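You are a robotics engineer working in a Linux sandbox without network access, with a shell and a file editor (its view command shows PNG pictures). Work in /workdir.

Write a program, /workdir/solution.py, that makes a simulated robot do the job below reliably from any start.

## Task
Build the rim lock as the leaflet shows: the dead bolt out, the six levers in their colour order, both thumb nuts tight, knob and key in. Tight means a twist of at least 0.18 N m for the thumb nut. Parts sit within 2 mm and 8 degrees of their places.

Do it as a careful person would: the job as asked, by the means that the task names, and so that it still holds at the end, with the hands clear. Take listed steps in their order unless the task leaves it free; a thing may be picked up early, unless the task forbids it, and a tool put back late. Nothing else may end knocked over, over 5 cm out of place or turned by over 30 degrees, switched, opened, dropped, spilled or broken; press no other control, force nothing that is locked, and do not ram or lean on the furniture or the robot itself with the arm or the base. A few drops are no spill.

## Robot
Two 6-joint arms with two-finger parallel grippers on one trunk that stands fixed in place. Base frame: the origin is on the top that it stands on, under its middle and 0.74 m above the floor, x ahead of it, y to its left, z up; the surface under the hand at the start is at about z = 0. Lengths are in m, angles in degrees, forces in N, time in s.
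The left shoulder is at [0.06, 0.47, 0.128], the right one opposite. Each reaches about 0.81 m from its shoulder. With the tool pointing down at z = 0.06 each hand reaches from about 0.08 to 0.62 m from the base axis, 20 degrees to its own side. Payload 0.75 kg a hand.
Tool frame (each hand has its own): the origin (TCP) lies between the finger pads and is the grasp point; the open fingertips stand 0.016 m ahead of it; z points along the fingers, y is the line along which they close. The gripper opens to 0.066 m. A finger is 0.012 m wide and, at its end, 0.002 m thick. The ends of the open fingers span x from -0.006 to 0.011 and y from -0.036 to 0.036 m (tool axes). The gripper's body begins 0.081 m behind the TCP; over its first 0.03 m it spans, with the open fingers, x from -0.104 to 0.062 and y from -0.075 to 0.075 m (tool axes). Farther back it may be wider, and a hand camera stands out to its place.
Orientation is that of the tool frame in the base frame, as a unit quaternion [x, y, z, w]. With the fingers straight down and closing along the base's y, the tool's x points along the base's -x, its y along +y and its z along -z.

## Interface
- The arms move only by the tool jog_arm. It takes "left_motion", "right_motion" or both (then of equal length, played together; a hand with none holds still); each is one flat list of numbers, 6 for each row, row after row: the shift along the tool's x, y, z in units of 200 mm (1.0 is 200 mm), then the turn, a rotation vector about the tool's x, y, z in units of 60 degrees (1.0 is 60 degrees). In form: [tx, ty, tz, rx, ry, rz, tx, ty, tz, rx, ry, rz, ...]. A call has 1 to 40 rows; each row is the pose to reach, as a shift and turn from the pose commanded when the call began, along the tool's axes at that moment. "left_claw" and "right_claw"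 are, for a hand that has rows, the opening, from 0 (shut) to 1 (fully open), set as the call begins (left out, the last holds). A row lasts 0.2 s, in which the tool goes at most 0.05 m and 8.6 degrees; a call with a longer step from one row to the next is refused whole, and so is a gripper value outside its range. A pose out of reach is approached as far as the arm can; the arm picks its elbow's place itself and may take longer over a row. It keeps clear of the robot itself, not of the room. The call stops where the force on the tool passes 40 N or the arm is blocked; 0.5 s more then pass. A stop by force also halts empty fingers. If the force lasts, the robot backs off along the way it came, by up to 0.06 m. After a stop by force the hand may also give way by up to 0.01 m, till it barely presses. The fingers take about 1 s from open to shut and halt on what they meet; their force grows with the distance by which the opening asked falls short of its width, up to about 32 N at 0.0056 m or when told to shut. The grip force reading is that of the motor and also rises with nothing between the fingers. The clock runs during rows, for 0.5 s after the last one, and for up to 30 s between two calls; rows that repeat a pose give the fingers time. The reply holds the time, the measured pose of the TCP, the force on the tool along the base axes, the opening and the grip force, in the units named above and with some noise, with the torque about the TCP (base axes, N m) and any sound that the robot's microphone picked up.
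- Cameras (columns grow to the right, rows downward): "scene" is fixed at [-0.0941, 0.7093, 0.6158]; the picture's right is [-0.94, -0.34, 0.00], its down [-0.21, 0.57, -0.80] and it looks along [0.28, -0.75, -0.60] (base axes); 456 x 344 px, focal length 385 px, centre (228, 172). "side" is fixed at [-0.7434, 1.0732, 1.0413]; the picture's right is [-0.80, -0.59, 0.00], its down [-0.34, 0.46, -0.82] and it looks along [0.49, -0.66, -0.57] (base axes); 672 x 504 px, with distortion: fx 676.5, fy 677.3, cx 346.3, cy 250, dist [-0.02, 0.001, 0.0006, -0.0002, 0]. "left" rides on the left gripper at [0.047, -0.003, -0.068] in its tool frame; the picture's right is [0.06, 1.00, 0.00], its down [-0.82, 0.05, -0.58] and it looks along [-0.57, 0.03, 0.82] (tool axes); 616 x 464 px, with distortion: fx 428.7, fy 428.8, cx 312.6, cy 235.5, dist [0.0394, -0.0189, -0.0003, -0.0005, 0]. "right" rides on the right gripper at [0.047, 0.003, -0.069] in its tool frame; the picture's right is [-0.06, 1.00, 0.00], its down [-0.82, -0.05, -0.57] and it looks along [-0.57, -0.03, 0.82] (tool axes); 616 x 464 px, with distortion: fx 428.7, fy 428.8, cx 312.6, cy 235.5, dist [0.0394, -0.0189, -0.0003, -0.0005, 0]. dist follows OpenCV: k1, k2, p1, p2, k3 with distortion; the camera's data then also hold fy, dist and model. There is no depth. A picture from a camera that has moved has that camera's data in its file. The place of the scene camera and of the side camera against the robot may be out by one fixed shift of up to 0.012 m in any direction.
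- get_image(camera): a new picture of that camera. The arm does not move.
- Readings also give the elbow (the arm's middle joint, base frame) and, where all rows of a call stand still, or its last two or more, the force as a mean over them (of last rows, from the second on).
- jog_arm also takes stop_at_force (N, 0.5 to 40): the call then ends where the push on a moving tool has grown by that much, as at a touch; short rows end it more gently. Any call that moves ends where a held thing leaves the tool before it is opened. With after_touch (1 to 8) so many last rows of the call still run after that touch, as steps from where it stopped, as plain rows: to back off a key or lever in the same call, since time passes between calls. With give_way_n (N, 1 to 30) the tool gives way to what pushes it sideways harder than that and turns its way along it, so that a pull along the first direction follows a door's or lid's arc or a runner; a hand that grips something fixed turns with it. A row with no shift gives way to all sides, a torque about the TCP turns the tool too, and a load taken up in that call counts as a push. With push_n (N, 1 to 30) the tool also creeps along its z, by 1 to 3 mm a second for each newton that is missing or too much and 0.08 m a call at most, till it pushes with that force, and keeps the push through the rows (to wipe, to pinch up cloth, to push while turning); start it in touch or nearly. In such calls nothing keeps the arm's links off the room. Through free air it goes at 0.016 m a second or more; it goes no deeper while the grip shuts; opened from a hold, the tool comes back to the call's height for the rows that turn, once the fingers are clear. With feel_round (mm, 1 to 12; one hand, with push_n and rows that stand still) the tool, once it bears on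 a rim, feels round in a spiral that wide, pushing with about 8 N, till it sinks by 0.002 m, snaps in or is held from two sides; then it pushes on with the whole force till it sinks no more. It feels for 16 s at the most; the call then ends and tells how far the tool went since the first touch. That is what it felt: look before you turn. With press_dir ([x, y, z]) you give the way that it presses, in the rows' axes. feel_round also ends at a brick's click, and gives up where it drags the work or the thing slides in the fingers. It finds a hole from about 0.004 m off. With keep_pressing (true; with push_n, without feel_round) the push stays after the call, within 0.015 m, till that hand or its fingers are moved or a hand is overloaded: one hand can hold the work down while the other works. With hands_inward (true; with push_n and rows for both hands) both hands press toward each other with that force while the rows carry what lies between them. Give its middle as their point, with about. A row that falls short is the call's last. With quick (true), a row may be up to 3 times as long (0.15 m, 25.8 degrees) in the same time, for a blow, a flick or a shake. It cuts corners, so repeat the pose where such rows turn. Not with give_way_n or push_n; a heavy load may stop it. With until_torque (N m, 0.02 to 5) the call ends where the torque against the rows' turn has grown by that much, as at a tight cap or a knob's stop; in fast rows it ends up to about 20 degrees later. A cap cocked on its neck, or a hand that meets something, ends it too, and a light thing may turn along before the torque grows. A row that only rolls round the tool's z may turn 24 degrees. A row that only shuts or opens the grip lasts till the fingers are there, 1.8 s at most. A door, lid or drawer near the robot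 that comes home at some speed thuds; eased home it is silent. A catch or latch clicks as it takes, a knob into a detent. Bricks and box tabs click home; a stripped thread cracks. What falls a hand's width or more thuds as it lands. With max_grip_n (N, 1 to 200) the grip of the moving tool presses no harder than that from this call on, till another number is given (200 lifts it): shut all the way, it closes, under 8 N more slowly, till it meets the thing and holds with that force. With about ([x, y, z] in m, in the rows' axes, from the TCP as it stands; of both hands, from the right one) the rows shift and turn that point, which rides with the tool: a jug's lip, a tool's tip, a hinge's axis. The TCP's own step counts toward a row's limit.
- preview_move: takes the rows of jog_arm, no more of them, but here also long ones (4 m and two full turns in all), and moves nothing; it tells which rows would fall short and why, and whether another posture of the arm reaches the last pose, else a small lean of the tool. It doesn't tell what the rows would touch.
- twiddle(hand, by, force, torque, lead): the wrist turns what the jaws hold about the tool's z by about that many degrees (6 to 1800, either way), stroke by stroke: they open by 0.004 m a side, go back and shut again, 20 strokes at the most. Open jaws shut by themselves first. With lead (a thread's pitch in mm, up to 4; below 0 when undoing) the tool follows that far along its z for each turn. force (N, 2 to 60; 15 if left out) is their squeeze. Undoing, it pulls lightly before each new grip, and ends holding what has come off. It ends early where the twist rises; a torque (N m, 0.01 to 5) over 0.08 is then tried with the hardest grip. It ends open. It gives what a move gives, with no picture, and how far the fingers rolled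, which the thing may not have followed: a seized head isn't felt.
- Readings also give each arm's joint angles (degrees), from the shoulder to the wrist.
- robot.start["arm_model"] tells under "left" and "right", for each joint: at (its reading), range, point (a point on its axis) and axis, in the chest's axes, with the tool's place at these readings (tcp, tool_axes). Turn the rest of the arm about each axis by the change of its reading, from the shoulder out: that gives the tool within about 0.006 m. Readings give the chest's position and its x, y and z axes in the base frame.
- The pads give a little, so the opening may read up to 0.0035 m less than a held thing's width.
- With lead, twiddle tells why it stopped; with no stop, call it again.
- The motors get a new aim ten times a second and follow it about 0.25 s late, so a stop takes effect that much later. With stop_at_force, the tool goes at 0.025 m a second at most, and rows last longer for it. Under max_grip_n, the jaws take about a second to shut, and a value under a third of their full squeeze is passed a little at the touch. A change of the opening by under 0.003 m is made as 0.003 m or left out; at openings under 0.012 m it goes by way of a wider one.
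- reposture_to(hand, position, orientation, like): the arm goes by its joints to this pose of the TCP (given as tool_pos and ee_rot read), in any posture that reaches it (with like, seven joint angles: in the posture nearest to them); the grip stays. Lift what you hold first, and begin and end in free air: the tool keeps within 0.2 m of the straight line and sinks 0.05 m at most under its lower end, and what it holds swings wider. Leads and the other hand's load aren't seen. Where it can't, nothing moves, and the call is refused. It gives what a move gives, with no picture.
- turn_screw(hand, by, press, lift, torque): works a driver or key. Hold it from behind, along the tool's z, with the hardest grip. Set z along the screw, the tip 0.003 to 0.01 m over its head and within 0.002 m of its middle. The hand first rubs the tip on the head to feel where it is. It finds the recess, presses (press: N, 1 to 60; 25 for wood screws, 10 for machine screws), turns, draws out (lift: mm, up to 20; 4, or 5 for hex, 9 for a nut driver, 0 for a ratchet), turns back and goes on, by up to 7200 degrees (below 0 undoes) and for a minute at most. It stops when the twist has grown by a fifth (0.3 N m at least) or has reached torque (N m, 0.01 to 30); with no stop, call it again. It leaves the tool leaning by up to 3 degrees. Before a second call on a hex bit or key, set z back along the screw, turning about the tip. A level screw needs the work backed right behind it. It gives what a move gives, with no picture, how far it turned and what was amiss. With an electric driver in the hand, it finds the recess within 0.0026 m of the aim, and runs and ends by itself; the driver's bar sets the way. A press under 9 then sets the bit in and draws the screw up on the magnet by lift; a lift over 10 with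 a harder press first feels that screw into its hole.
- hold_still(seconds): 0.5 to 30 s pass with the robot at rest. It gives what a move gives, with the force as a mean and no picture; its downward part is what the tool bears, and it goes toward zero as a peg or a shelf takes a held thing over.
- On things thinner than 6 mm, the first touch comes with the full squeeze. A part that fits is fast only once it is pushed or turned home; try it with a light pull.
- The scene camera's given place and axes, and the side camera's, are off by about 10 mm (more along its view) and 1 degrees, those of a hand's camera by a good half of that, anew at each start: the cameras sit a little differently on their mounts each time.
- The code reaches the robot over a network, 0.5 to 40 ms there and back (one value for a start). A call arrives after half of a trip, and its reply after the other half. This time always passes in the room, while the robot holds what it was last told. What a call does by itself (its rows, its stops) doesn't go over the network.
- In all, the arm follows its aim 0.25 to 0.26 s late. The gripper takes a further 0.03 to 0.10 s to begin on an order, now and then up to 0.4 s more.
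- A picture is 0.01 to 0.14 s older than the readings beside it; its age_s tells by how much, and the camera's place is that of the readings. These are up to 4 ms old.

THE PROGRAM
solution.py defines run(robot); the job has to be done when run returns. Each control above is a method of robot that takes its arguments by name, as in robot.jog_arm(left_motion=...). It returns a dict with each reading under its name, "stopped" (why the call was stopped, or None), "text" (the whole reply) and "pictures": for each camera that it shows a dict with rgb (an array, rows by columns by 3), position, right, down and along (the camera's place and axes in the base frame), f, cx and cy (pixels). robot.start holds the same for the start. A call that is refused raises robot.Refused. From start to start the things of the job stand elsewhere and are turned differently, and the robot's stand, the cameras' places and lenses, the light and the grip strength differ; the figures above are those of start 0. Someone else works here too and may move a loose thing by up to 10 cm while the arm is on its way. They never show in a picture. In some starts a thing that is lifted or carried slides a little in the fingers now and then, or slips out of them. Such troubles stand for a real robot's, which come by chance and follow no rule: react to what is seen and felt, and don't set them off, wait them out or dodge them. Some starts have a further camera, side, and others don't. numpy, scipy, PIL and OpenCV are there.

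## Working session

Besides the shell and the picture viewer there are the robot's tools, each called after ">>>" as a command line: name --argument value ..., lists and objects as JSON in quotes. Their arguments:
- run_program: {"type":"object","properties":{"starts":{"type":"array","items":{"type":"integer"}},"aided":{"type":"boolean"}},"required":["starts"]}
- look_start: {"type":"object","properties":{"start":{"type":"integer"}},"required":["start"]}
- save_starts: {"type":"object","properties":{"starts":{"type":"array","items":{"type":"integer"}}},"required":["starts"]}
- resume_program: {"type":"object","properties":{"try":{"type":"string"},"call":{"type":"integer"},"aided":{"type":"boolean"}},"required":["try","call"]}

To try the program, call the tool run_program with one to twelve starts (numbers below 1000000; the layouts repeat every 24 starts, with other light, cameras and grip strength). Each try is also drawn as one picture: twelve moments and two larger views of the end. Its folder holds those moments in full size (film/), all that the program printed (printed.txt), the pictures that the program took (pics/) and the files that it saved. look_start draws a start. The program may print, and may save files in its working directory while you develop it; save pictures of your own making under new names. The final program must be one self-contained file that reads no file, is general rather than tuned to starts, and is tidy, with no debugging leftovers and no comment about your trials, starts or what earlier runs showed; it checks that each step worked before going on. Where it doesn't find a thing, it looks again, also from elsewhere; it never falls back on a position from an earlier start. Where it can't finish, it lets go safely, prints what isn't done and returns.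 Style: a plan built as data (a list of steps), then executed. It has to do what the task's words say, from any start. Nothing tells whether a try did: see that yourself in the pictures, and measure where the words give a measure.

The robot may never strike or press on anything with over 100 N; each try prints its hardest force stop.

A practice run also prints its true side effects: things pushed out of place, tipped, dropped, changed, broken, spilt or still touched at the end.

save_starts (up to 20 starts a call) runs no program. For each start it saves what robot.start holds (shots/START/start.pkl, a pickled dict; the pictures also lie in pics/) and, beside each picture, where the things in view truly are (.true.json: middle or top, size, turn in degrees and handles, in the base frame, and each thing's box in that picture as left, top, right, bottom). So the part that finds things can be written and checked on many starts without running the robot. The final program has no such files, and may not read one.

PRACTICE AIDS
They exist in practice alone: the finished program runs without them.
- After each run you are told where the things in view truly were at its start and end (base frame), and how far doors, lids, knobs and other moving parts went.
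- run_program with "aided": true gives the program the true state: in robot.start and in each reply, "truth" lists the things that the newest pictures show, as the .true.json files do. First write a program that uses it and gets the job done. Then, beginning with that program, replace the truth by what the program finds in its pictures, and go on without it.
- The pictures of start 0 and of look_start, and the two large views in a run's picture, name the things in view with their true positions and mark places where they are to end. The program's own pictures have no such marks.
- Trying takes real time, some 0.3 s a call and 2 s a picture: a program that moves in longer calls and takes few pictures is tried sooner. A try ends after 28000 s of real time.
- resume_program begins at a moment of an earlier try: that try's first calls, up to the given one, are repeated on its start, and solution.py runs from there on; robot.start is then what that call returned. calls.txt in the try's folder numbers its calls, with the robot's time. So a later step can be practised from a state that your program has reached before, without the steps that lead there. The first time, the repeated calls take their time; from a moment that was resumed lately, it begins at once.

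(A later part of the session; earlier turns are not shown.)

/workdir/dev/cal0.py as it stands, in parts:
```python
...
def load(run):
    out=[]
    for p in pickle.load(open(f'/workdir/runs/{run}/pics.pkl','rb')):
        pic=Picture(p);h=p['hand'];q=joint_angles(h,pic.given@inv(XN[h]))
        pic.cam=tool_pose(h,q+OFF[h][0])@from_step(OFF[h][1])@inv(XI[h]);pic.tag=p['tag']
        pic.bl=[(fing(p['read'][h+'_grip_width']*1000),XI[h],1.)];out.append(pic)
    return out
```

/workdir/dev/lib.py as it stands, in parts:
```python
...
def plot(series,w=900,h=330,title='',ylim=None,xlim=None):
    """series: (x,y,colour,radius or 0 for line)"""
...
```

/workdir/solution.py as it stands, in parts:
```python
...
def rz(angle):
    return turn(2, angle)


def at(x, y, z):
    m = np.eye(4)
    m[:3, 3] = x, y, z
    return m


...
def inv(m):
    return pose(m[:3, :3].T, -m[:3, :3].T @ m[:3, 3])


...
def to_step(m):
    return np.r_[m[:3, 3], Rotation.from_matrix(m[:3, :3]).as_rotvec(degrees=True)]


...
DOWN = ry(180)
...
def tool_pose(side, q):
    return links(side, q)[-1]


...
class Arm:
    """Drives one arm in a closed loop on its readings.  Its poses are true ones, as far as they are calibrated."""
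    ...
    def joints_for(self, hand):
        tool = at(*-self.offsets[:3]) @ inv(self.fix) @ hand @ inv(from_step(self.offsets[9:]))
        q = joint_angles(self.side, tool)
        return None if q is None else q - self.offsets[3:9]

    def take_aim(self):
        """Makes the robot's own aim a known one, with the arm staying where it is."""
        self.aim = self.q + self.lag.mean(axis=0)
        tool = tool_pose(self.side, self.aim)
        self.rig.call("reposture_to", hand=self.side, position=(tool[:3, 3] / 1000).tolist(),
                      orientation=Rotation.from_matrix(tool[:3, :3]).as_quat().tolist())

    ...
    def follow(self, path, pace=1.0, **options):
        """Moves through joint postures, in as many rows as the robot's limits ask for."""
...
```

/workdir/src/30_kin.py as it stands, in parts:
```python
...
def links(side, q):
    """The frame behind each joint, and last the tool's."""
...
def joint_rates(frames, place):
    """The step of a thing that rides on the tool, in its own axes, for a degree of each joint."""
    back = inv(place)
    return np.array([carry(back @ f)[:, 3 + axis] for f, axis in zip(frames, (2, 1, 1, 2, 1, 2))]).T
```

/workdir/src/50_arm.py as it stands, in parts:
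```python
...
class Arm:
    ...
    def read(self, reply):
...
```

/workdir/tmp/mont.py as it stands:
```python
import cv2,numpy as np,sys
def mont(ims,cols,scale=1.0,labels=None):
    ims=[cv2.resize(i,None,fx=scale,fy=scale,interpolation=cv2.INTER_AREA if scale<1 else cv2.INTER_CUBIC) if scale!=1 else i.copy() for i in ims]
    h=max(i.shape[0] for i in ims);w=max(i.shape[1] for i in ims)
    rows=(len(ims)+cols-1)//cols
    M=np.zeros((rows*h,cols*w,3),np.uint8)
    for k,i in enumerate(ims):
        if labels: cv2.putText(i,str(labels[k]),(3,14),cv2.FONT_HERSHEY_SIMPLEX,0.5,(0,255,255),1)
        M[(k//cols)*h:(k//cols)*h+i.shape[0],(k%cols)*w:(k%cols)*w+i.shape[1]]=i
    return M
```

View /workdir/tmp/a.png

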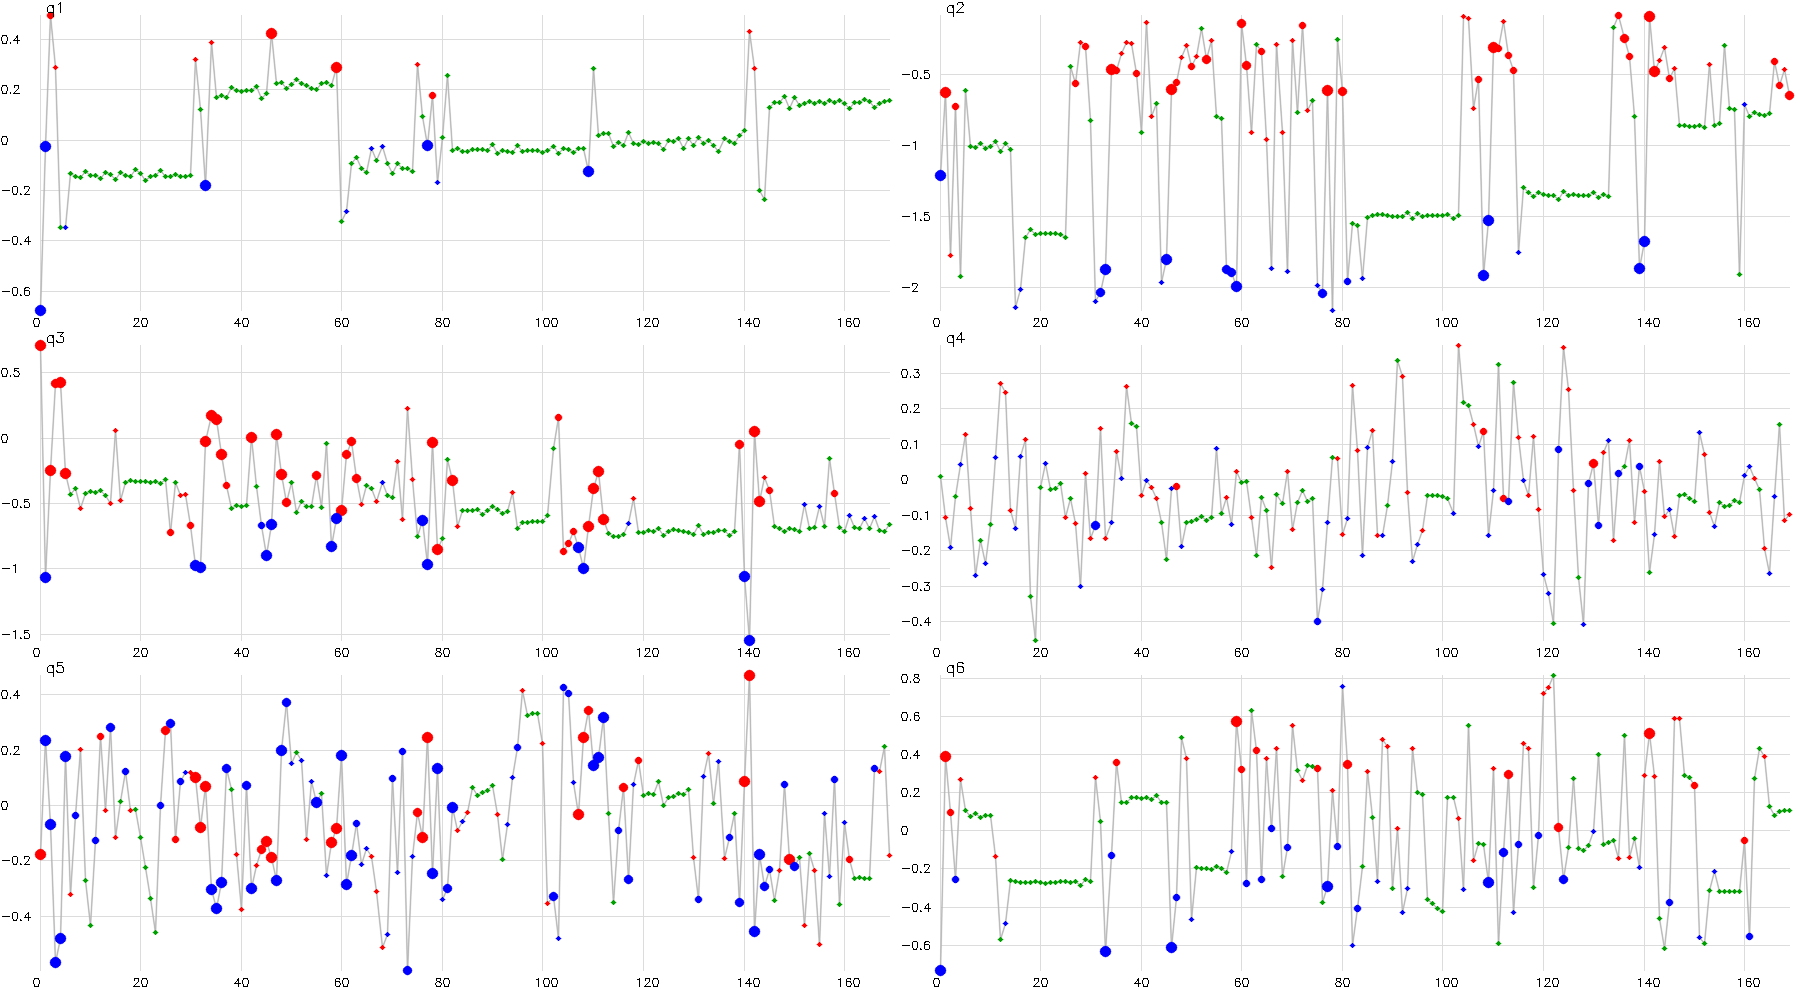

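```bash
cd /workdir; cat > tmp/c5.py <<'EOF'
exec(open('/workdir/dev/lib.py').read())
L=[l for l in pickle.load(open(f'runs/{sys.argv[1]}/log.pkl','rb')) if l['side']==sys.argv[2]]
A=np.array([l['aims'][-1] for l in L]);Q=np.array([l['q'] for l in L])
for k in list(range(6,26))+list(range(84,102)): print(k,len(L[k]['aims']),'daim',A[k]-A[k-1],'dq',Q[k]-Q[k-1],'lag',(A[k]-Q[k])[3:])
ims=[]
for j in range(6):
    e0=A[1:,j]-Q[:-1,j];e1=A[1:,j]-Q[1:,j];s=abs(e0-np.median(e0))<2
    ims.append(plot([(e0[s],e1[s],(200,0,0),2)],600,400,title=f'q{j+1}: lag after vs lag before'))
cv2.imwrite('tmp/a.png',mont(ims,3))
EOF
python3 tmp/c5.py 007_start0 left
```

```text
6 1 daim [ 0.2  -0.39 -0.14 -0.09 -0.39 -0.02] dq [-0.01 -0.    0.02  0.12  0.11  0.01] lag [-0.08 -0.32  0.07]
7 1 daim [-0.01 -0.    0.02 -0.3  -0.33  0.01] dq [ 0.    0.01 -0.03 -0.11 -0.61 -0.01] lag [-0.27 -0.04  0.09]
8 1 daim [ 0.    0.01 -0.03  0.13  0.55 -0.01] dq [ 0.01 -0.02  0.12  0.03  0.31  0.01] lag [-0.17  0.2   0.07]
9 1 daim [ 0.01 -0.02  0.12 -0.2  -0.48  0.01] dq [-0.01  0.01  0.01 -0.13 -0.    0.  ] lag [-0.24 -0.27  0.08]
10 1 daim [-0.01  0.01  0.01  0.11 -0.16  0.  ] dq [0. 0. 0. 0. 0. 0.] lag [-0.13 -0.44  0.08]
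11 1 daim [ 0.    0.    0.    0.   -0.16  0.  ] dq [ 0.   -0.03  0.   -0.19 -0.47  0.22] lag [ 0.06 -0.13 -0.14]
12 1 daim [ 0.   -0.03  0.    0.32  0.73 -0.44] dq [ 0.01  0.04 -0.01  0.11  0.36 -0.  ] lag [ 0.27  0.25 -0.57]
13 1 daim [ 0.01  0.04 -0.01  0.06 -0.14 -0.21] dq [-0.01 -0.02  0.02  0.09  0.13 -0.3 ] lag [ 0.25 -0.02 -0.49]
14 1 daim [-0.01 -0.02  0.02 -0.14 -0.41  0.21] dq [-0.01  0.02  0.09  0.2  -0.71 -0.01] lag [-0.09  0.28 -0.26]
15 1 daim [-0.01 -1.24  0.77 -0.24 -0.07 -0.01] dq [ 0.02 -0.13  0.22 -0.19  0.33 -0.  ] lag [-0.14 -0.12 -0.27]
16 1 daim [ 0.02 -0.08 -0.39  0.11  0.08 -0.  ] dq [-0.01 -0.2   0.15 -0.1  -0.05  0.  ] lag [ 0.07  0.01 -0.27]
17 1 daim [-0.01  0.39  0.15  0.34 -0.3   0.  ] dq [-0.    0.02  0.01  0.3  -0.41  0.  ] lag [ 0.11  0.12 -0.27]
18 1 daim [-0.    0.02  0.01 -0.46  0.07  0.  ] dq [ 0.   -0.03 -0.01 -0.02  0.22  0.  ] lag [-0.33 -0.02 -0.27]
19 1 daim [ 0.   -0.03 -0.01 -0.13  0.    0.  ] dq [-0.03  0.   -0.   -0.01 -0.   -0.  ] lag [-0.45 -0.01 -0.27]
20 1 daim [-0.03  0.   -0.    0.43 -0.1  -0.  ] dq [-0.01 -0.    0.   -0.    0.   -0.  ] lag [-0.02 -0.12 -0.27]
21 1 daim [-0.01 -0.    0.   -0.   -0.11 -0.  ] dq [ 0.02 -0.   -0.   -0.07 -0.    0.01] lag [ 0.04 -0.22 -0.28]
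22 1 daim [ 0.02 -0.   -0.   -0.07 -0.11  0.01] dq [ 0.   -0.    0.01  0.    0.01  0.  ] lag [-0.03 -0.34 -0.27]
23 1 daim [ 0.   -0.    0.01  0.   -0.12  0.  ] dq [0. 0. 0. 0. 0. 0.] lag [-0.03 -0.46 -0.27]
24 1 daim [ 0.    0.    0.    0.   -0.12  0.  ] dq [-0.02  0.01  0.02 -0.02 -0.58 -0.  ] lag [-0.01  0.   -0.27]
25 1 daim [-0.02  0.01  0.02 -0.02  1.02 -0.  ] dq [ 0.    0.03 -0.02  0.08  0.75 -0.  ] lag [-0.11  0.27 -0.27]
84 1 daim [-0.   -0.63  0.12 -0.38 -0.17  0.22] dq [ 0.   -0.26  0.   -0.09 -0.2   0.  ] lag [-0.21 -0.06 -0.19]
85 1 daim [0.   0.44 0.   0.11 0.11 0.68] dq [ 0.01  0.02 -0.   -0.2   0.08  0.18] lag [ 0.09 -0.03  0.31]
86 1 daim [ 0.01  0.02 -0.    0.15  0.08 -0.21] dq [-0.   -0.   -0.    0.11 -0.01  0.03] lag [0.14 0.07 0.07]
87 1 daim [-0.   -0.   -0.   -0.11 -0.01 -0.64] dq [-0.   -0.01 -0.01  0.19  0.02 -0.31] lag [-0.16  0.04 -0.26]
88 1 daim [-0.   -0.01 -0.01 -0.19  0.02  0.86] dq [-0.   -0.01  0.03 -0.19  0.01  0.12] lag [-0.16  0.05  0.48]
89 1 daim [-0.   -0.01  0.03  0.08  0.01  0.06] dq [ 0.  -0.  -0.  -0.  -0.   0.1] lag [-0.07  0.05  0.44]
90 1 daim [ 0.   -0.   -0.   -0.   -0.   -0.76] dq [-0.02  0.01 -0.03 -0.13 -0.02 -0.02] lag [ 0.05  0.07 -0.3 ]
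91 1 daim [-0.02  0.01 -0.03  0.31 -0.02  0.52] dq [ 0.01  0.   -0.01  0.03  0.09  0.21] lag [ 0.34 -0.03  0.01]
92 1 daim [ 0.01  0.   -0.01  0.15 -0.13 -0.54] dq [ 0.    0.    0.02  0.2   0.03 -0.1 ] lag [ 0.29 -0.2  -0.43]
93 1 daim [ 0.    0.    0.02 -0.13 -0.16 -0.09] dq [ 0.   -0.02  0.01  0.19 -0.28 -0.21] lag [-0.04 -0.07 -0.3 ]
94 1 daim [ 0.   -0.02  0.4  -0.39  0.11  0.84] dq [ 0.01  0.02  0.25 -0.2  -0.07  0.11] lag [-0.23  0.1   0.43]
95 1 daim [ 0.01  0.02 -0.22 -0.07 -0.33 -0.23] dq [-0.02 -0.01  0.05 -0.12 -0.44 -0.  ] lag [-0.18  0.21  0.2 ]
96 1 daim [-0.02 -0.01  0.05  0.14  0.51 -0.  ] dq [0.   0.   0.01 0.1  0.31 0.01] lag [-0.14  0.42  0.19]
97 1 daim [ 0.    0.    0.01  0.1  -0.08 -0.55] dq [ 0.   -0.    0.01  0.    0.01  0.  ] lag [-0.05  0.33 -0.36]
98 1 daim [ 0.   -0.    0.01  0.    0.01 -0.02] dq [0. 0. 0. 0. 0. 0.] lag [-0.04  0.33 -0.38]
99 1 daim [ 0.    0.    0.    0.    0.   -0.02] dq [0. 0. 0. 0. 0. 0.] lag [-0.04  0.33 -0.41]
100 1 daim [ 0.    0.    0.    0.    0.   -0.02] dq [ 0.01  0.    0.    0.    0.11 -0.01] lag [-0.05  0.22 -0.42]
101 1 daim [ 0.01  0.    0.    0.   -0.31  0.6 ] dq [ 0.   -0.01 -0.04  0.01  0.26  0.  ] lag [-0.05 -0.35  0.18]
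```

View /workdir/tmp/a.png

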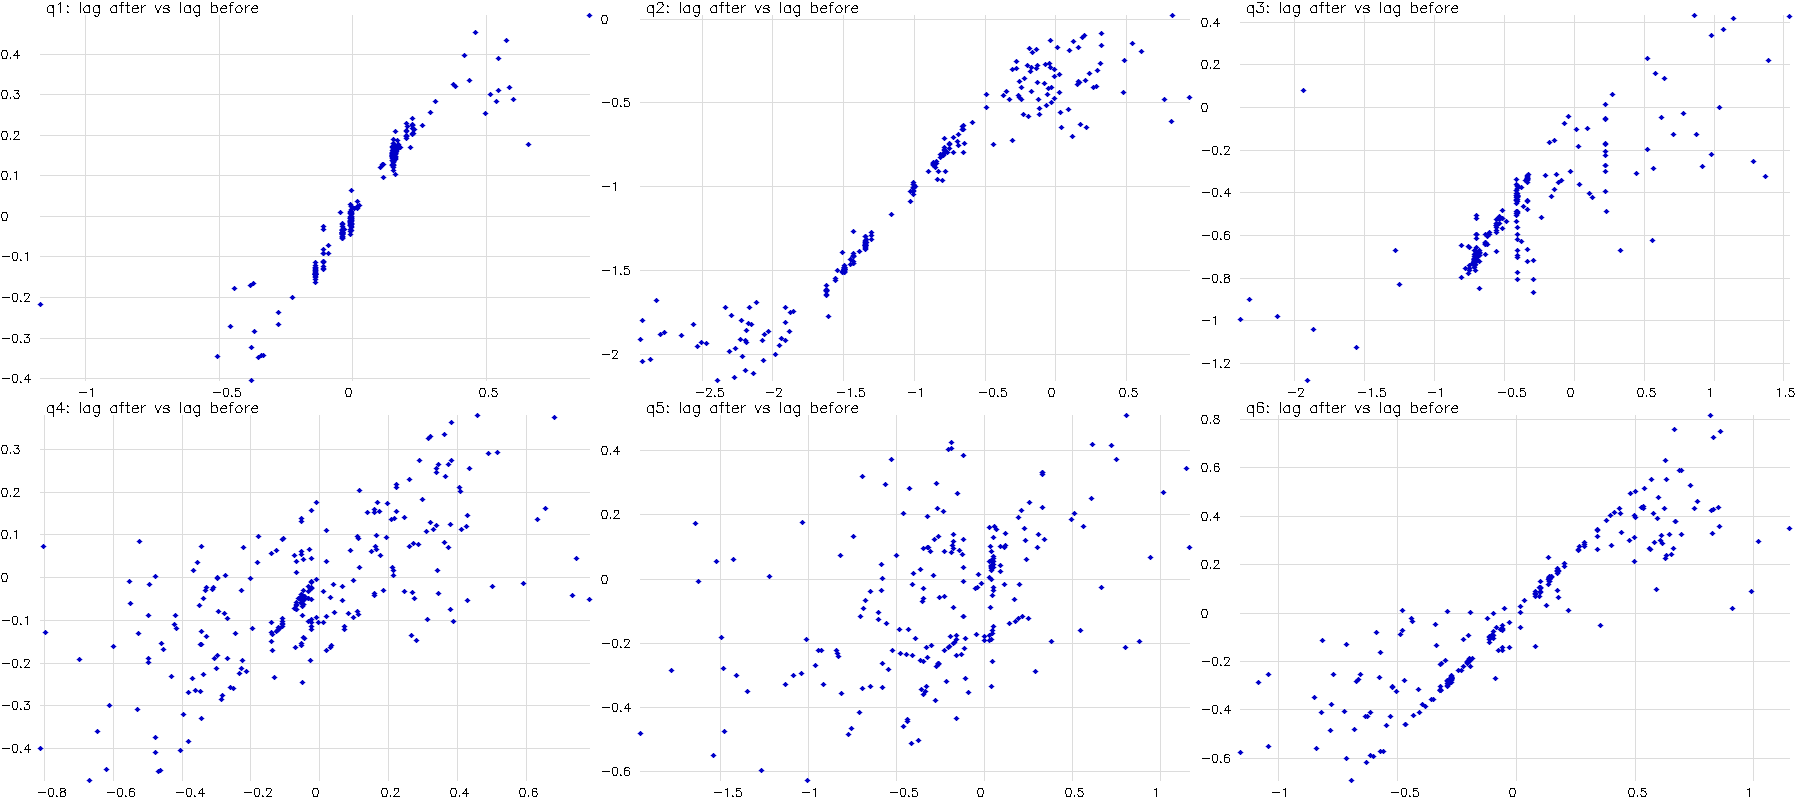

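```bash
cd /workdir; cat > dev/x_ctl2.py <<'EOF'
import pickle,time
class Rig0:
    def __init__(s,robot):
        s.robot=robot;s.arms={h:Arm(s,h) for h in('left','right')};s.log=[];s.tag=''
        for a in s.arms.values(): a.read(robot.start)
    def call(s,name,**kw):
        r=getattr(s.robot,name)(**kw)
        for a in s.arms.values(): a.read(r)
        s.last=r
        s.log.append(dict(name=name,tag=s.tag,t=r['time_s'],q={h:a.q.copy() for h,a in s.arms.items()},aim=dict(s.aim),r={k:v for k,v in r.items() if k not in('pictures','text')}))
        return r
    aim={}
def run(robot):
  R=Rig0(robot);rng=np.random.default_rng(0)
  def both(ds):
      kw={}
      for h,A in R.arms.items():
          back=inv(tool_pose(h,A.aim));kw[h+'_motion']=np.ravel([to_step(back@tool_pose(h,A.base+d))/np.repeat([200,60],3) for d in ds]).tolist();A.aim=A.base+ds[-1];R.aim[h]=A.aim
      R.call('jog_arm',**kw)
  try:
    for A in R.arms.values(): A.take_aim()
    for A,sg in zip(R.arms.values(),(-1,1)):
        A.follow([A.joints_for(at(200,-sg*200,150)@rz(60*sg)@DOWN)]);A.base=A.aim.copy();R.aim[A.side]=A.aim
    R.tag='hold'
    for k in range(10): R.call('hold_still',seconds=.5)
    I=np.eye(6);d=np.zeros(6)
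    for j in(4,2):
        for s in(1,1,.5,.5,.3,.3,-1,-1,-.5,-.5,-.3,-.3):
            R.tag=f'step{j}';d=d+I[j]*s;both([d])
            for k in range(3): R.call('hold_still',seconds=.5)
    for j in(4,3):
        R.tag=f'ramp{j}'
        for s in[.05]*30+[-.05]*30: d=d+I[j]*s;both([d])
    R.tag='same'
    for k in range(20): both([d])
  finally:
    pickle.dump(R.log,open('log.pkl','wb'))
EOF
cat src/00*.py src/30*.py src/50*.py dev/x_ctl2.py > solution.py; python3 -c "import solution"
```

```text
(no output)
```

>>> run_program --starts '[0]'

```text
start 0: the program ran to its end; ended at 213 s after 250 calls; force stops 0; side effects: none; picture: runs/008_start0/film.png
truly, at the start (base frame, m): dead bolt middle [0.041, -0.192, 0.031], turned -94.0 degrees; red-marked lever middle [0.099, 0.195, 0.021], turned -79.0 degrees; white-marked lever middle [0.024, 0.28, 0.021], turned -79.0 degrees; blue-marked lever middle [0.156, 0.206, 0.021], turned -79.0 degrees; black-marked lever middle [0.081, 0.291, 0.021], turned -79.0 degrees; green-marked lever middle [0.042, 0.184, 0.021], turned -79.0 degrees; purple-marked lever middle [0.137, 0.302, 0.021], turned -79.0 degrees; key bush middle [0.262, -0.268, 0.017], turned 88.0 degrees; latch bolt middle [0.097, -0.197, 0.029], turned -94.0 degrees; knob follower middle [0.132, -0.358, 0.012], turned 155.0 degrees; latch spring middle [0.035, -0.298, 0.016], turned 176.0 degrees; rim lock cover middle [0.276, 0.269, 0.03], turned -86.0 degrees; door knob middle [0.263, -0.068, 0.034], turned -87.0 degrees; pipe key middle [0.157, -0.23, 0.042], turned -94.0 degrees; thumb nut middle [0.239, -0.138, 0.007], turned 15.0 degrees; thumb nut middle [0.194, -0.426, 0.007], turned -40.0 degrees
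truly, at the end (base frame, m): dead bolt middle [0.041, -0.192, 0.031], turned -94.0 degrees; red-marked lever middle [0.099, 0.195, 0.021], turned -79.0 degrees; white-marked lever middle [0.024, 0.28, 0.021], turned -79.0 degrees; blue-marked lever middle [0.156, 0.206, 0.021], turned -79.0 degrees; black-marked lever middle [0.081, 0.291, 0.021], turned -79.0 degrees; green-marked lever middle [0.042, 0.184, 0.021], turned -79.0 degrees; purple-marked lever middle [0.137, 0.302, 0.021], turned -79.0 degrees; key bush middle [0.262, -0.268, 0.017], turned 88.0 degrees; latch bolt middle [0.097, -0.197, 0.029], turned -94.0 degrees; knob follower middle [0.132, -0.358, 0.012], turned 155.0 degrees; latch spring middle [0.035, -0.298, 0.016], turned 176.0 degrees; rim lock cover middle [0.276, 0.269, 0.03], turned -86.0 degrees; door knob middle [0.263, -0.068, 0.034], turned -87.0 degrees; pipe key middle [0.157, -0.23, 0.042], turned -94.0 degrees; thumb nut middle [0.239, -0.138, 0.007], turned 15.0 degrees; thumb nut middle [0.194, -0.426, 0.007], turned -40.0 degrees
```

```bash
cd /workdir; cat > tmp/c6.py <<'EOF'
exec(open('/workdir/dev/lib.py').read())
L=pickle.load(open(f'runs/{sys.argv[1]}/log.pkl','rb'));L=[l for l in L if l['tag']]
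ims=[]
for j in range(6):
  for h in('left','right'):
    A=np.array([l['aim'][h][j] for l in L]);Q=np.array([l['q'][h][j] for l in L]);k=np.arange(len(L))
    if j in(2,3,4): ims.append(plot([(k,A-A[0],(0,0,255),0),(k,Q-A[0],(255,0,0),0),(k,Q-A[0],(255,0,0),1)],950,400,title=f'{h} q{j+1}'))
cv2.imwrite('tmp/a.png',mont(ims,2))
EOF
python3 tmp/c6.py 008_start0
```

```text
(no output)
```

View /workdir/tmp/a.png

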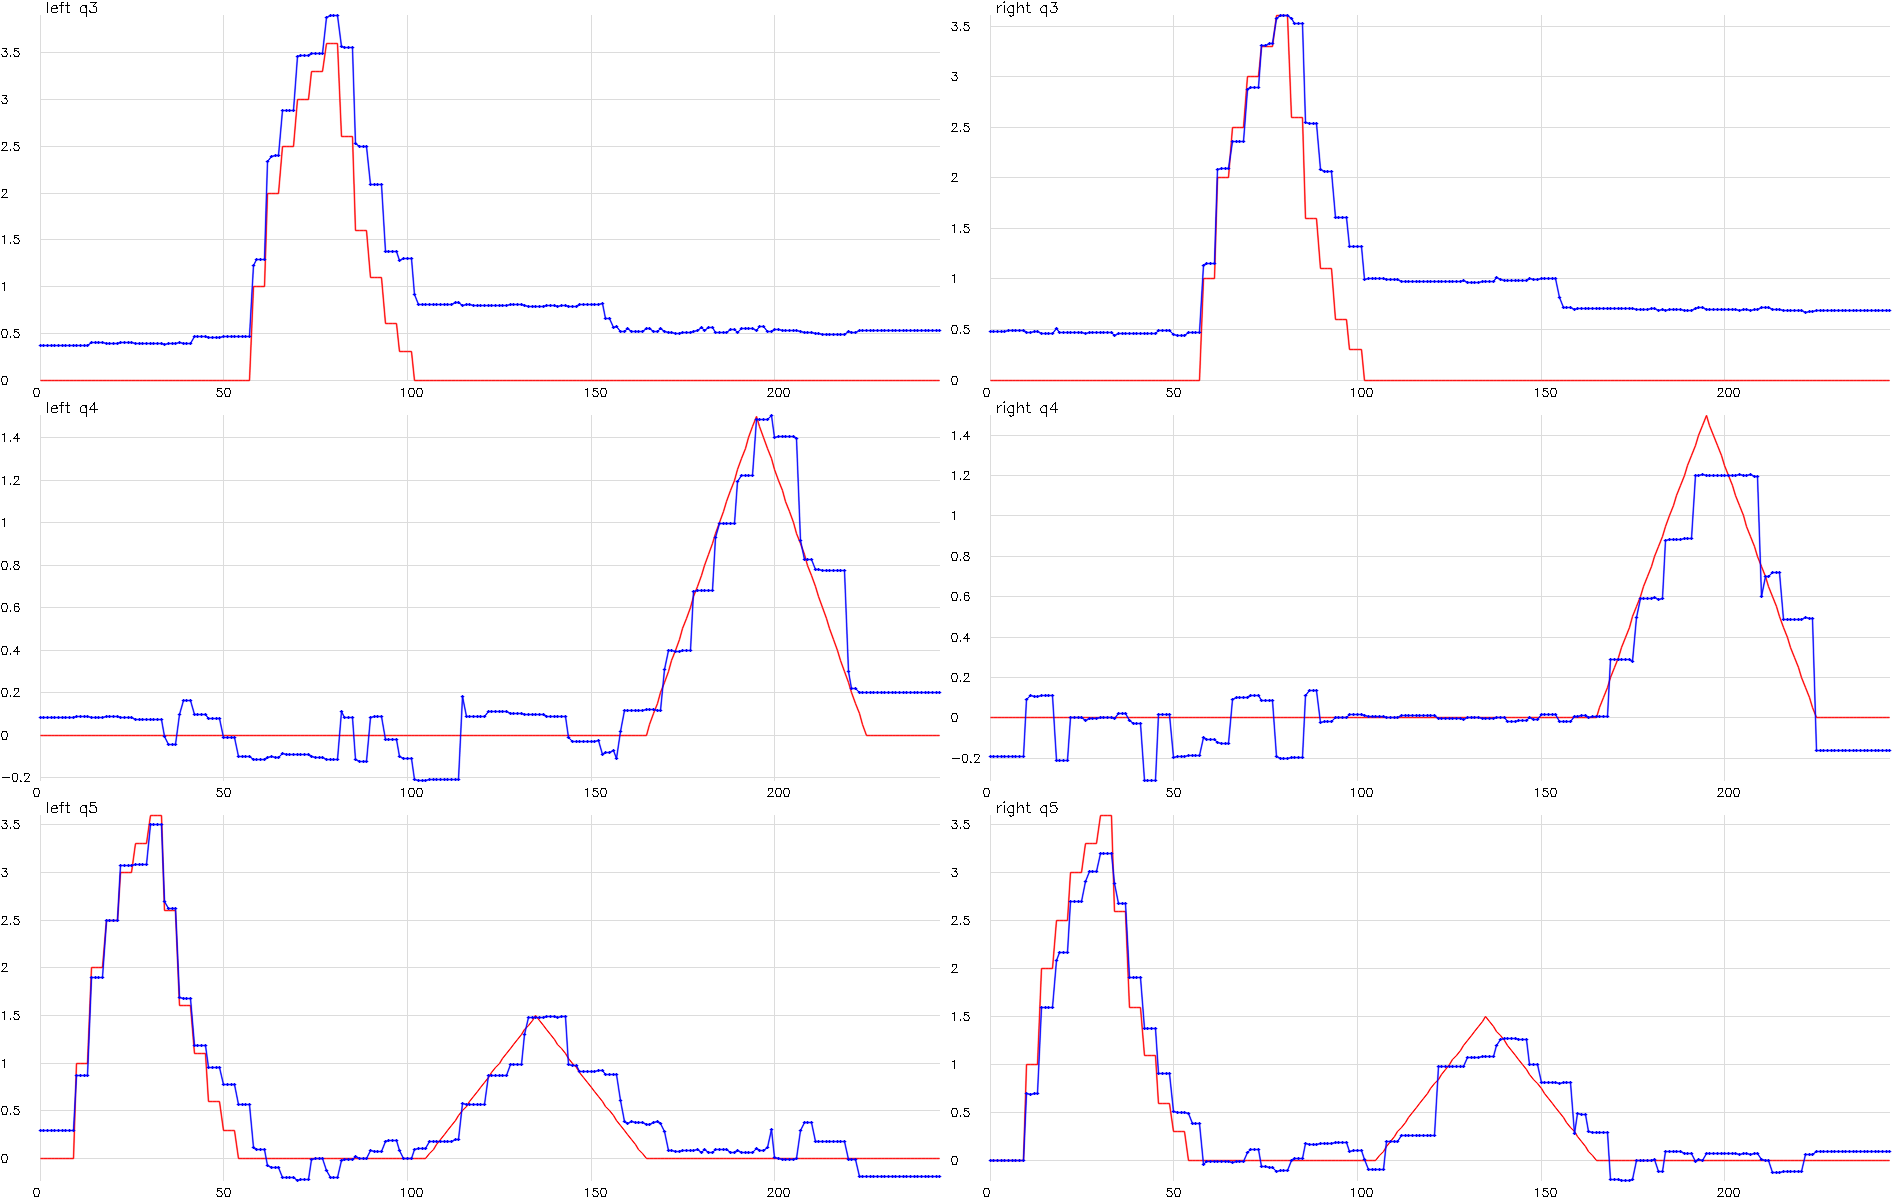

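```bash
cd /workdir; cat > tmp/c7.py <<'EOF'
exec(open('/workdir/dev/lib.py').read())
L=pickle.load(open(f'runs/{sys.argv[1]}/log.pkl','rb'));L=[l for l in L if l['tag']]
ims=[];h=sys.argv[2]
T=[]
for l in L:
    fr=links(h,l['q'][h]);J=joint_rates(fr,at(*fr[-1][:3,3]))
    T.append(J[:3].T@np.array(l['r'][h+'_contact_force'])/1000*57.3+J[3:].T@np.array(l['r'][h+'_wrist_torque']))
T=np.array(T);KP=np.array([43,265,227,78,37,10.4])
for j in range(6):
    A=np.array([l['aim'][h][j] for l in L]);Q=np.array([l['q'][h][j] for l in L]);k=np.arange(len(L))
    lag=A-Q
    ims.append(plot([(k,lag-lag.mean(),(255,0,0),0),(k,-(T[:,j]-T[:,j].mean())/KP[j]*57.3,(0,0,255),0)],950,400,title=f'{h} q{j+1} lag (blue), torque/kp (red)'))
cv2.imwrite('tmp/a.png',mont(ims,2))
EOF
python3 tmp/c7.py 008_start0 left
```

```text
(no output)
```

View /workdir/tmp/a.png

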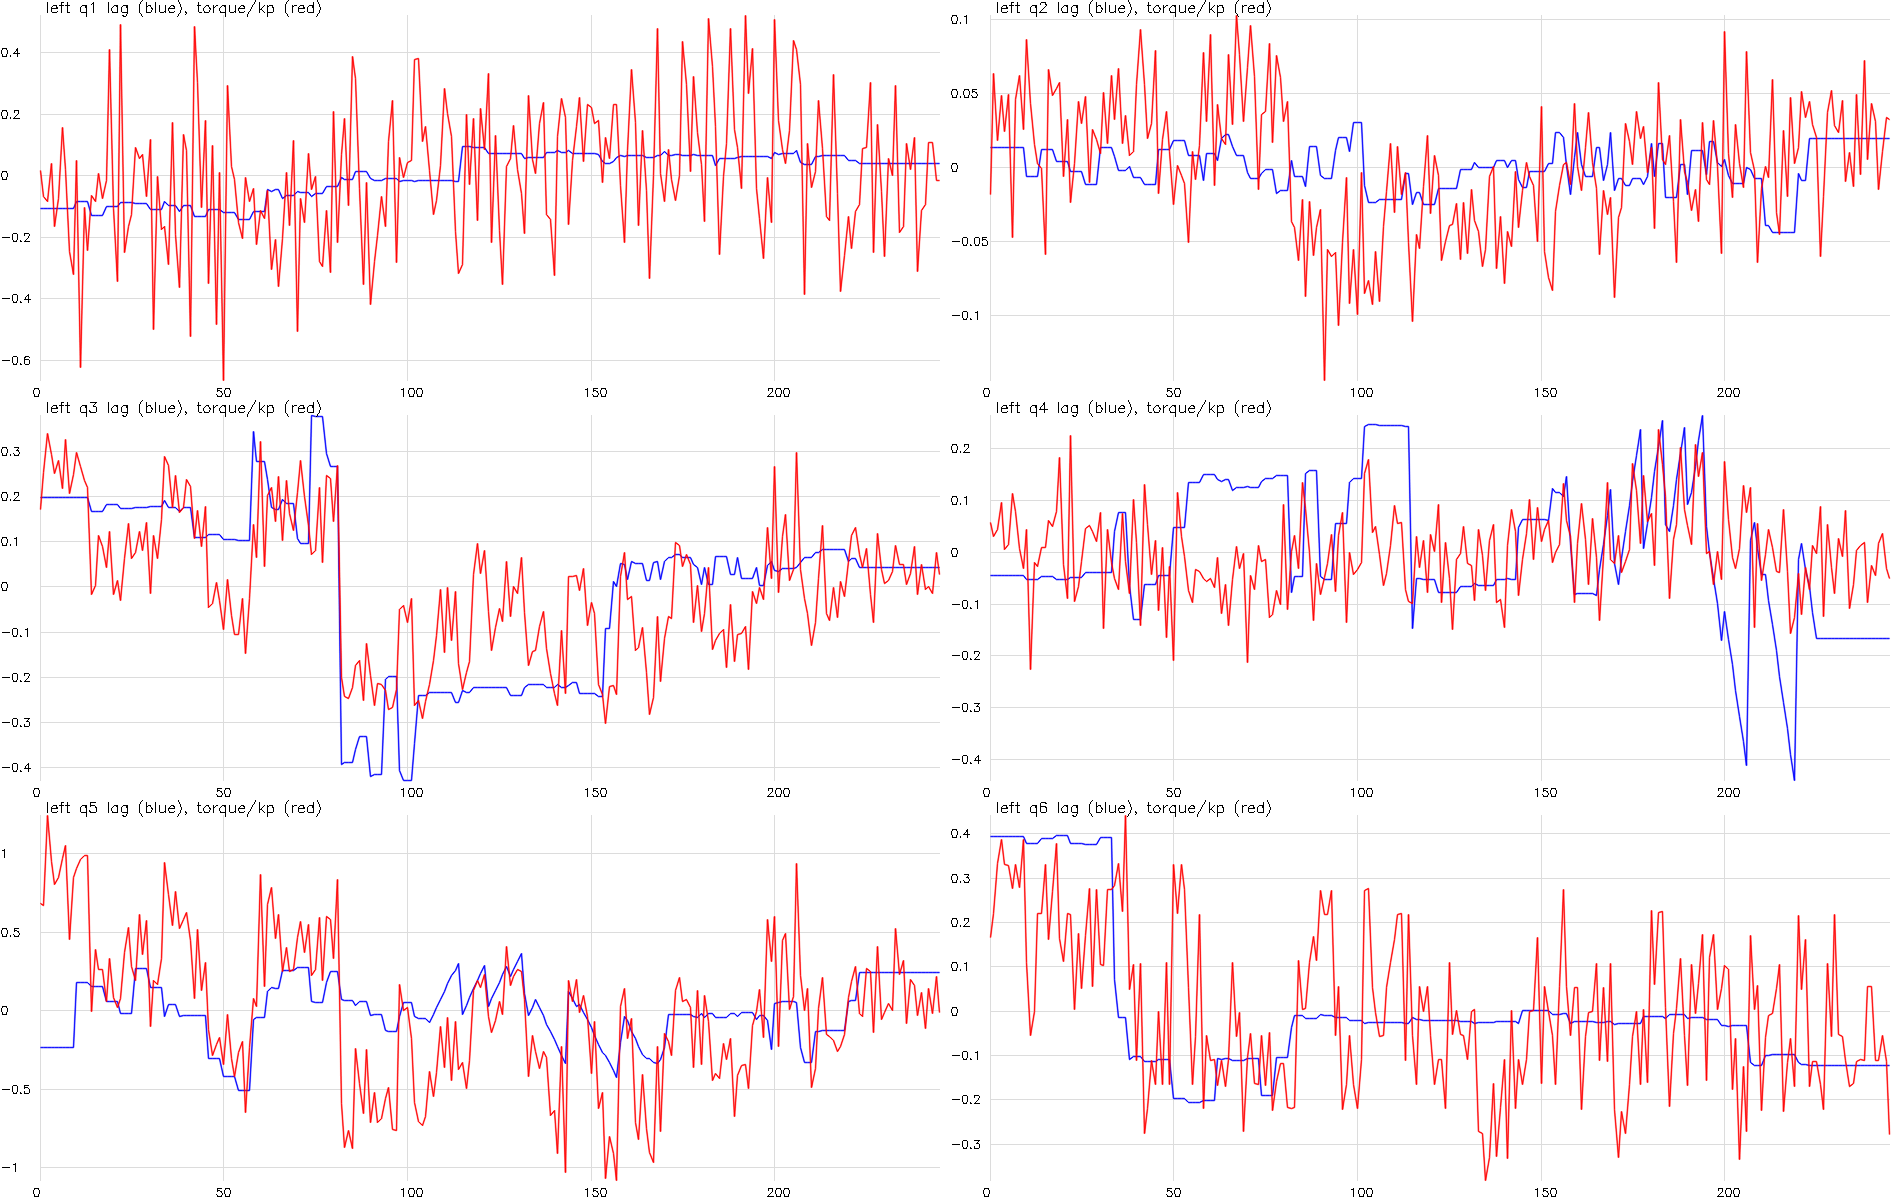

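```bash
cd /workdir; cat > tmp/c8.py <<'EOF'
exec(open('/workdir/dev/lib.py').read())
ims=[]
for run in('007_start0','007_start1'):
    LL=pickle.load(open(f'runs/{run}/log.pkl','rb'));R=[]
    for side in('left','right'):
        L=[l for l in LL if l['side']==side]
        for a,b in zip(L,L[1:]):
            da=b['aims'][-1]-a['aims'][-1];dq=b['q']-a['q']
            d=to_step(inv(tool_pose(side,a['aims'][-1]))@tool_pose(side,b['aims'][-1]))
            R.append(np.r_[da,dq,b['aims'][-1]-b['q'],np.linalg.norm(d[:3]),np.linalg.norm(d[3:]),len(b['aims'])])
    R=np.array(R);s=R[:,18]<12
    mv=np.abs(R[:,[9,10]]).max(1)
    ims.append(plot([(R[s,18],mv[s],(200,0,0),2)],620,400,title=run+' wrist move vs tool aim shift',ylim=(0,.8)))
    big=np.abs(R[:,6:9]).max(1);s=(big<1.2)&(np.abs(R[:,3])<.15)
    ims.append(plot([(big[s],R[s,9],(200,0,0),2)],620,400,title='dq4 (aim still) vs big joint move'))
    s=(np.abs(R[:,4])>.5)
    ims.append(plot([(np.clip(R[s,4],-4,4),R[s,16],(200,0,0),2)],620,400,title='q5 lag vs aim step'))
    for lo,hi in((0,1),(1,2),(2,4),(4,8),(8,30),(30,999)):
        s=(R[:,18]>=lo)&(R[:,18]<hi);print(run,lo,hi,s.sum(),'lag std',R[s,12:18].std(0),'mean',R[s,12:18].mean(0))
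cv2.imwrite('tmp/a.png',mont(ims,3))
EOF
python3 tmp/c8.py
```

```text
007_start0 0 1 74 lag std [0.11 0.38 0.18 0.18 0.21 0.33] mean [-0.05 -1.21 -0.52 -0.01 -0.11 -0.08]
007_start0 1 2 74 lag std [0.14 0.38 0.27 0.16 0.22 0.27] mean [-0.02 -1.1  -0.47  0.   -0.09 -0.04]
007_start0 2 4 106 lag std [0.15 0.45 0.28 0.15 0.22 0.27] mean [-0.02 -0.91 -0.5  -0.   -0.07 -0.04]
007_start0 4 8 100 lag std [0.16 0.59 0.3  0.14 0.23 0.27] mean [-0.02 -0.91 -0.43 -0.01 -0.09 -0.03]
007_start0 8 30 118 lag std [0.2  0.78 0.41 0.14 0.24 0.31] mean [-0.   -1.21 -0.53  0.02 -0.07 -0.08]
007_start0 30 999 41 lag std [0.3  0.68 0.63 0.1  0.33 0.44] mean [ 0.03 -0.82 -0.56 -0.04  0.05 -0.05]
007_start1 0 1 111 lag std [0.15 0.32 0.11 0.13 0.17 0.34] mean [-0.06 -0.99 -0.4  -0.02 -0.06 -0.02]
007_start1 1 2 48 lag std [0.15 0.44 0.2  0.19 0.19 0.23] mean [-0.05 -0.96 -0.44  0.04 -0.02 -0.03]
007_start1 2 4 118 lag std [0.16 0.41 0.25 0.13 0.19 0.27] mean [-0.07 -0.81 -0.33  0.02 -0.1  -0.05]
007_start1 4 8 74 lag std [0.18 0.45 0.28 0.11 0.17 0.29] mean [-0.03 -0.69 -0.27  0.03 -0.07 -0.08]
007_start1 8 30 85 lag std [0.24 0.73 0.41 0.12 0.21 0.28] mean [-0.02 -1.31 -0.38  0.02 -0.08  0.05]
007_start1 30 999 42 lag std [0.33 0.58 0.55 0.09 0.24 0.39] mean [ 0.07 -0.77 -0.44  0.    0.   -0.07]
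```

View /workdir/tmp/a.png

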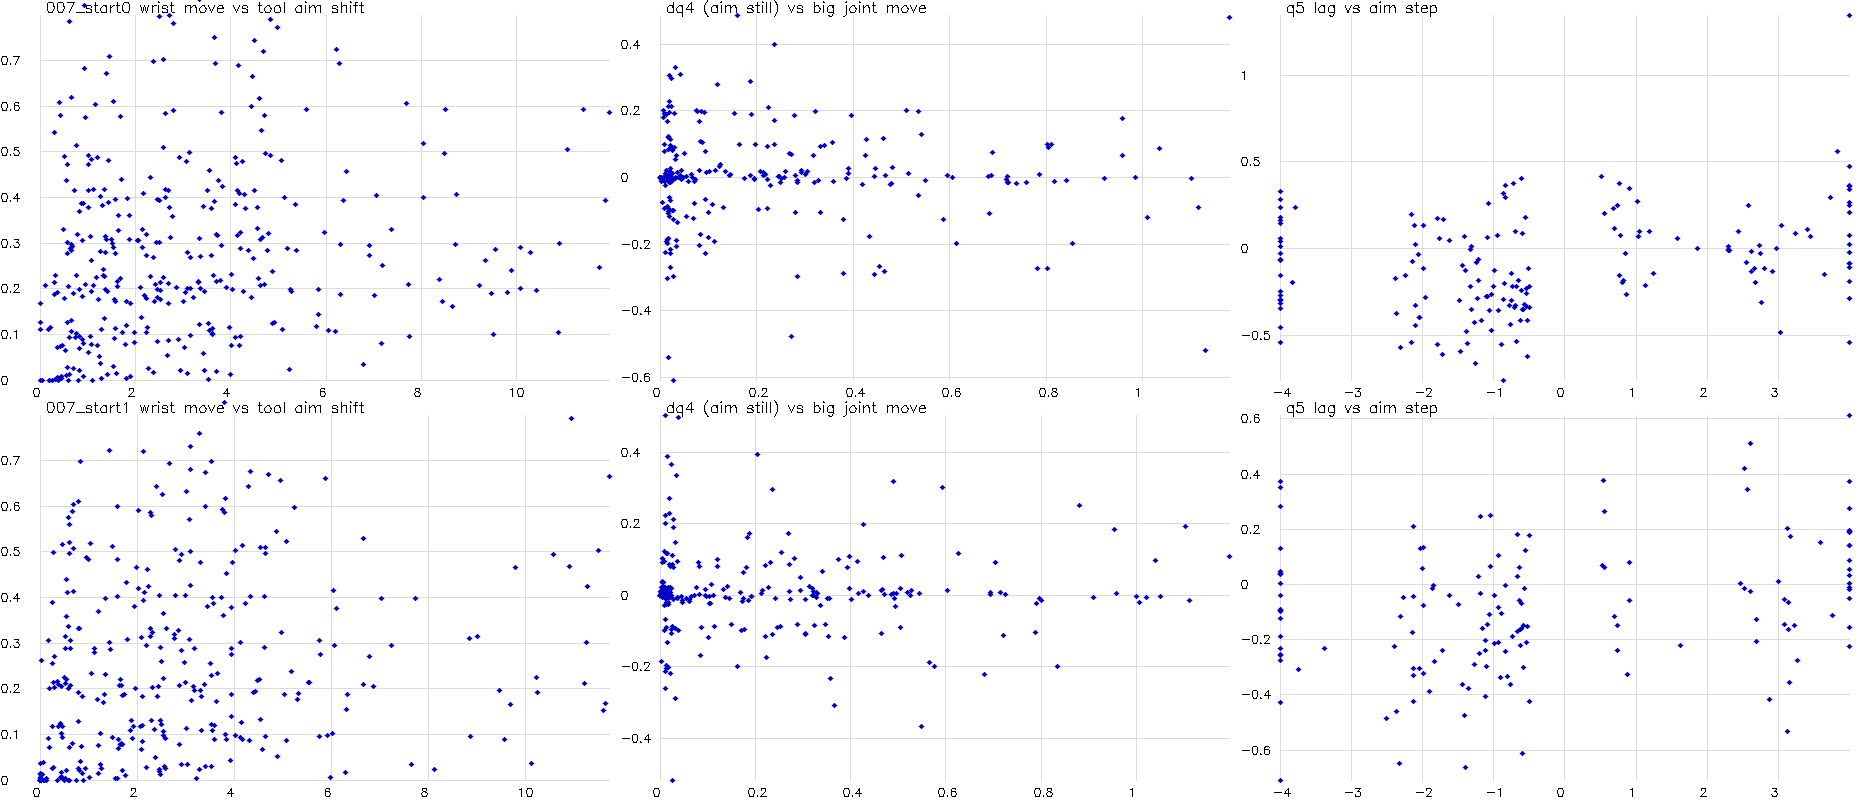

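```bash
cd /workdir; python3 - <<'EOF'
s=open('dev/x_ctl2.py').read()
a=s.index("    R.tag='hold'");b=s.index("  finally")
s=s[:a]+'''    I=np.eye(6);Z=np.zeros(6)
    def ramp(a,b,n): return list(np.linspace(a,b,n+1)[1:])
    for name,v,n in(('sh1',I[1]*2,1),('sh8',I[1]*2,8),('q5_1',I[4]*2,1),('q5_8',I[4]*2,8),('q6',I[5]*3,1),('all',np.array([0,2,1,0,-3,0.]),2)):
        for k in range(10):
            R.tag=name+'A';both(ramp(Z,v,n)+[v]);R.tag=name+'B';both(ramp(v,Z,n)+[Z])
    for k in range(12):
        e=rng.uniform(-.5,.5,6)*[0,0,0,1,1,1];v=np.array([0,0,0,2,2,2.])
        R.tag='x';both([v]);R.tag='exp';both([e+v*.5**i for i in range(1,8)]+[e])
    for k in range(12):
        e=rng.uniform(-.5,.5,6)*[0,0,0,1,1,1];v=np.array([0,0,0,2,2,2.])
        R.tag='x';both([v]);R.tag='step';both([e,e])
'''+s[b:]
open('dev/x_ctl3.py','w').write(s)
EOF
cat src/00*.py src/30*.py src/50*.py dev/x_ctl3.py > solution.py; python3 -c "import solution"
```

```text
(no output)
```

>>> run_program --starts '[0]'

```text
start 0: the program ran to its end; ended at 234 s after 172 calls; force stops 0; side effects: none; picture: runs/009_start0/film.png
truly, at the start (base frame, m): dead bolt middle [0.041, -0.192, 0.031], turned -94.0 degrees; red-marked lever middle [0.099, 0.195, 0.021], turned -79.0 degrees; white-marked lever middle [0.024, 0.28, 0.021], turned -79.0 degrees; blue-marked lever middle [0.156, 0.206, 0.021], turned -79.0 degrees; black-marked lever middle [0.081, 0.291, 0.021], turned -79.0 degrees; green-marked lever middle [0.042, 0.184, 0.021], turned -79.0 degrees; purple-marked lever middle [0.137, 0.302, 0.021], turned -79.0 degrees; key bush middle [0.262, -0.268, 0.017], turned 88.0 degrees; latch bolt middle [0.097, -0.197, 0.029], turned -94.0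 degrees; knob follower middle [0.132, -0.358, 0.012], turned 155.0 degrees; latch spring middle [0.035, -0.298, 0.016], turned 176.0 degrees; rim lock cover middle [0.276, 0.269, 0.03], turned -86.0 degrees; door knob middle [0.263, -0.068, 0.034], turned -87.0 degrees; pipe key middle [0.157, -0.23, 0.042], turned -94.0 degrees; thumb nut middle [0.239, -0.138, 0.007], turned 15.0 degrees; thumb nut middle [0.194, -0.426, 0.007], turned -40.0 degrees
truly, at the end (base frame, m): dead bolt middle [0.041, -0.192, 0.031], turned -94.0 degrees; red-marked lever middle [0.099, 0.195, 0.021], turned -79.0 degrees; white-marked lever middle [0.024, 0.28, 0.021], turned -79.0 degrees; blue-marked lever middle [0.156, 0.206, 0.021], turned -79.0 degrees; black-marked lever middle [0.081, 0.291, 0.021], turned -79.0 degrees; green-marked lever middle [0.042, 0.184, 0.021], turned -79.0 degrees; purple-marked lever middle [0.137, 0.302, 0.021], turned -79.0 degrees; key bush middle [0.262, -0.268, 0.017], turned 88.0 degrees; latch bolt middle [0.097, -0.197, 0.029], turned -94.0 degrees; knob follower middle [0.132, -0.358, 0.012], turned 155.0 degrees; latch spring middle [0.035, -0.298, 0.016], turned 176.0 degrees; rim lock cover middle [0.276, 0.269, 0.03], turned -86.0 degrees; door knob middle [0.263, -0.068, 0.034], turned -87.0 degrees; pipe key middle [0.157, -0.23, 0.042], turned -94.0 degrees; thumb nut middle [0.239, -0.138, 0.007], turned 15.0 degrees; thumb nut middle [0.194, -0.426, 0.007], turned -40.0 degrees
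```

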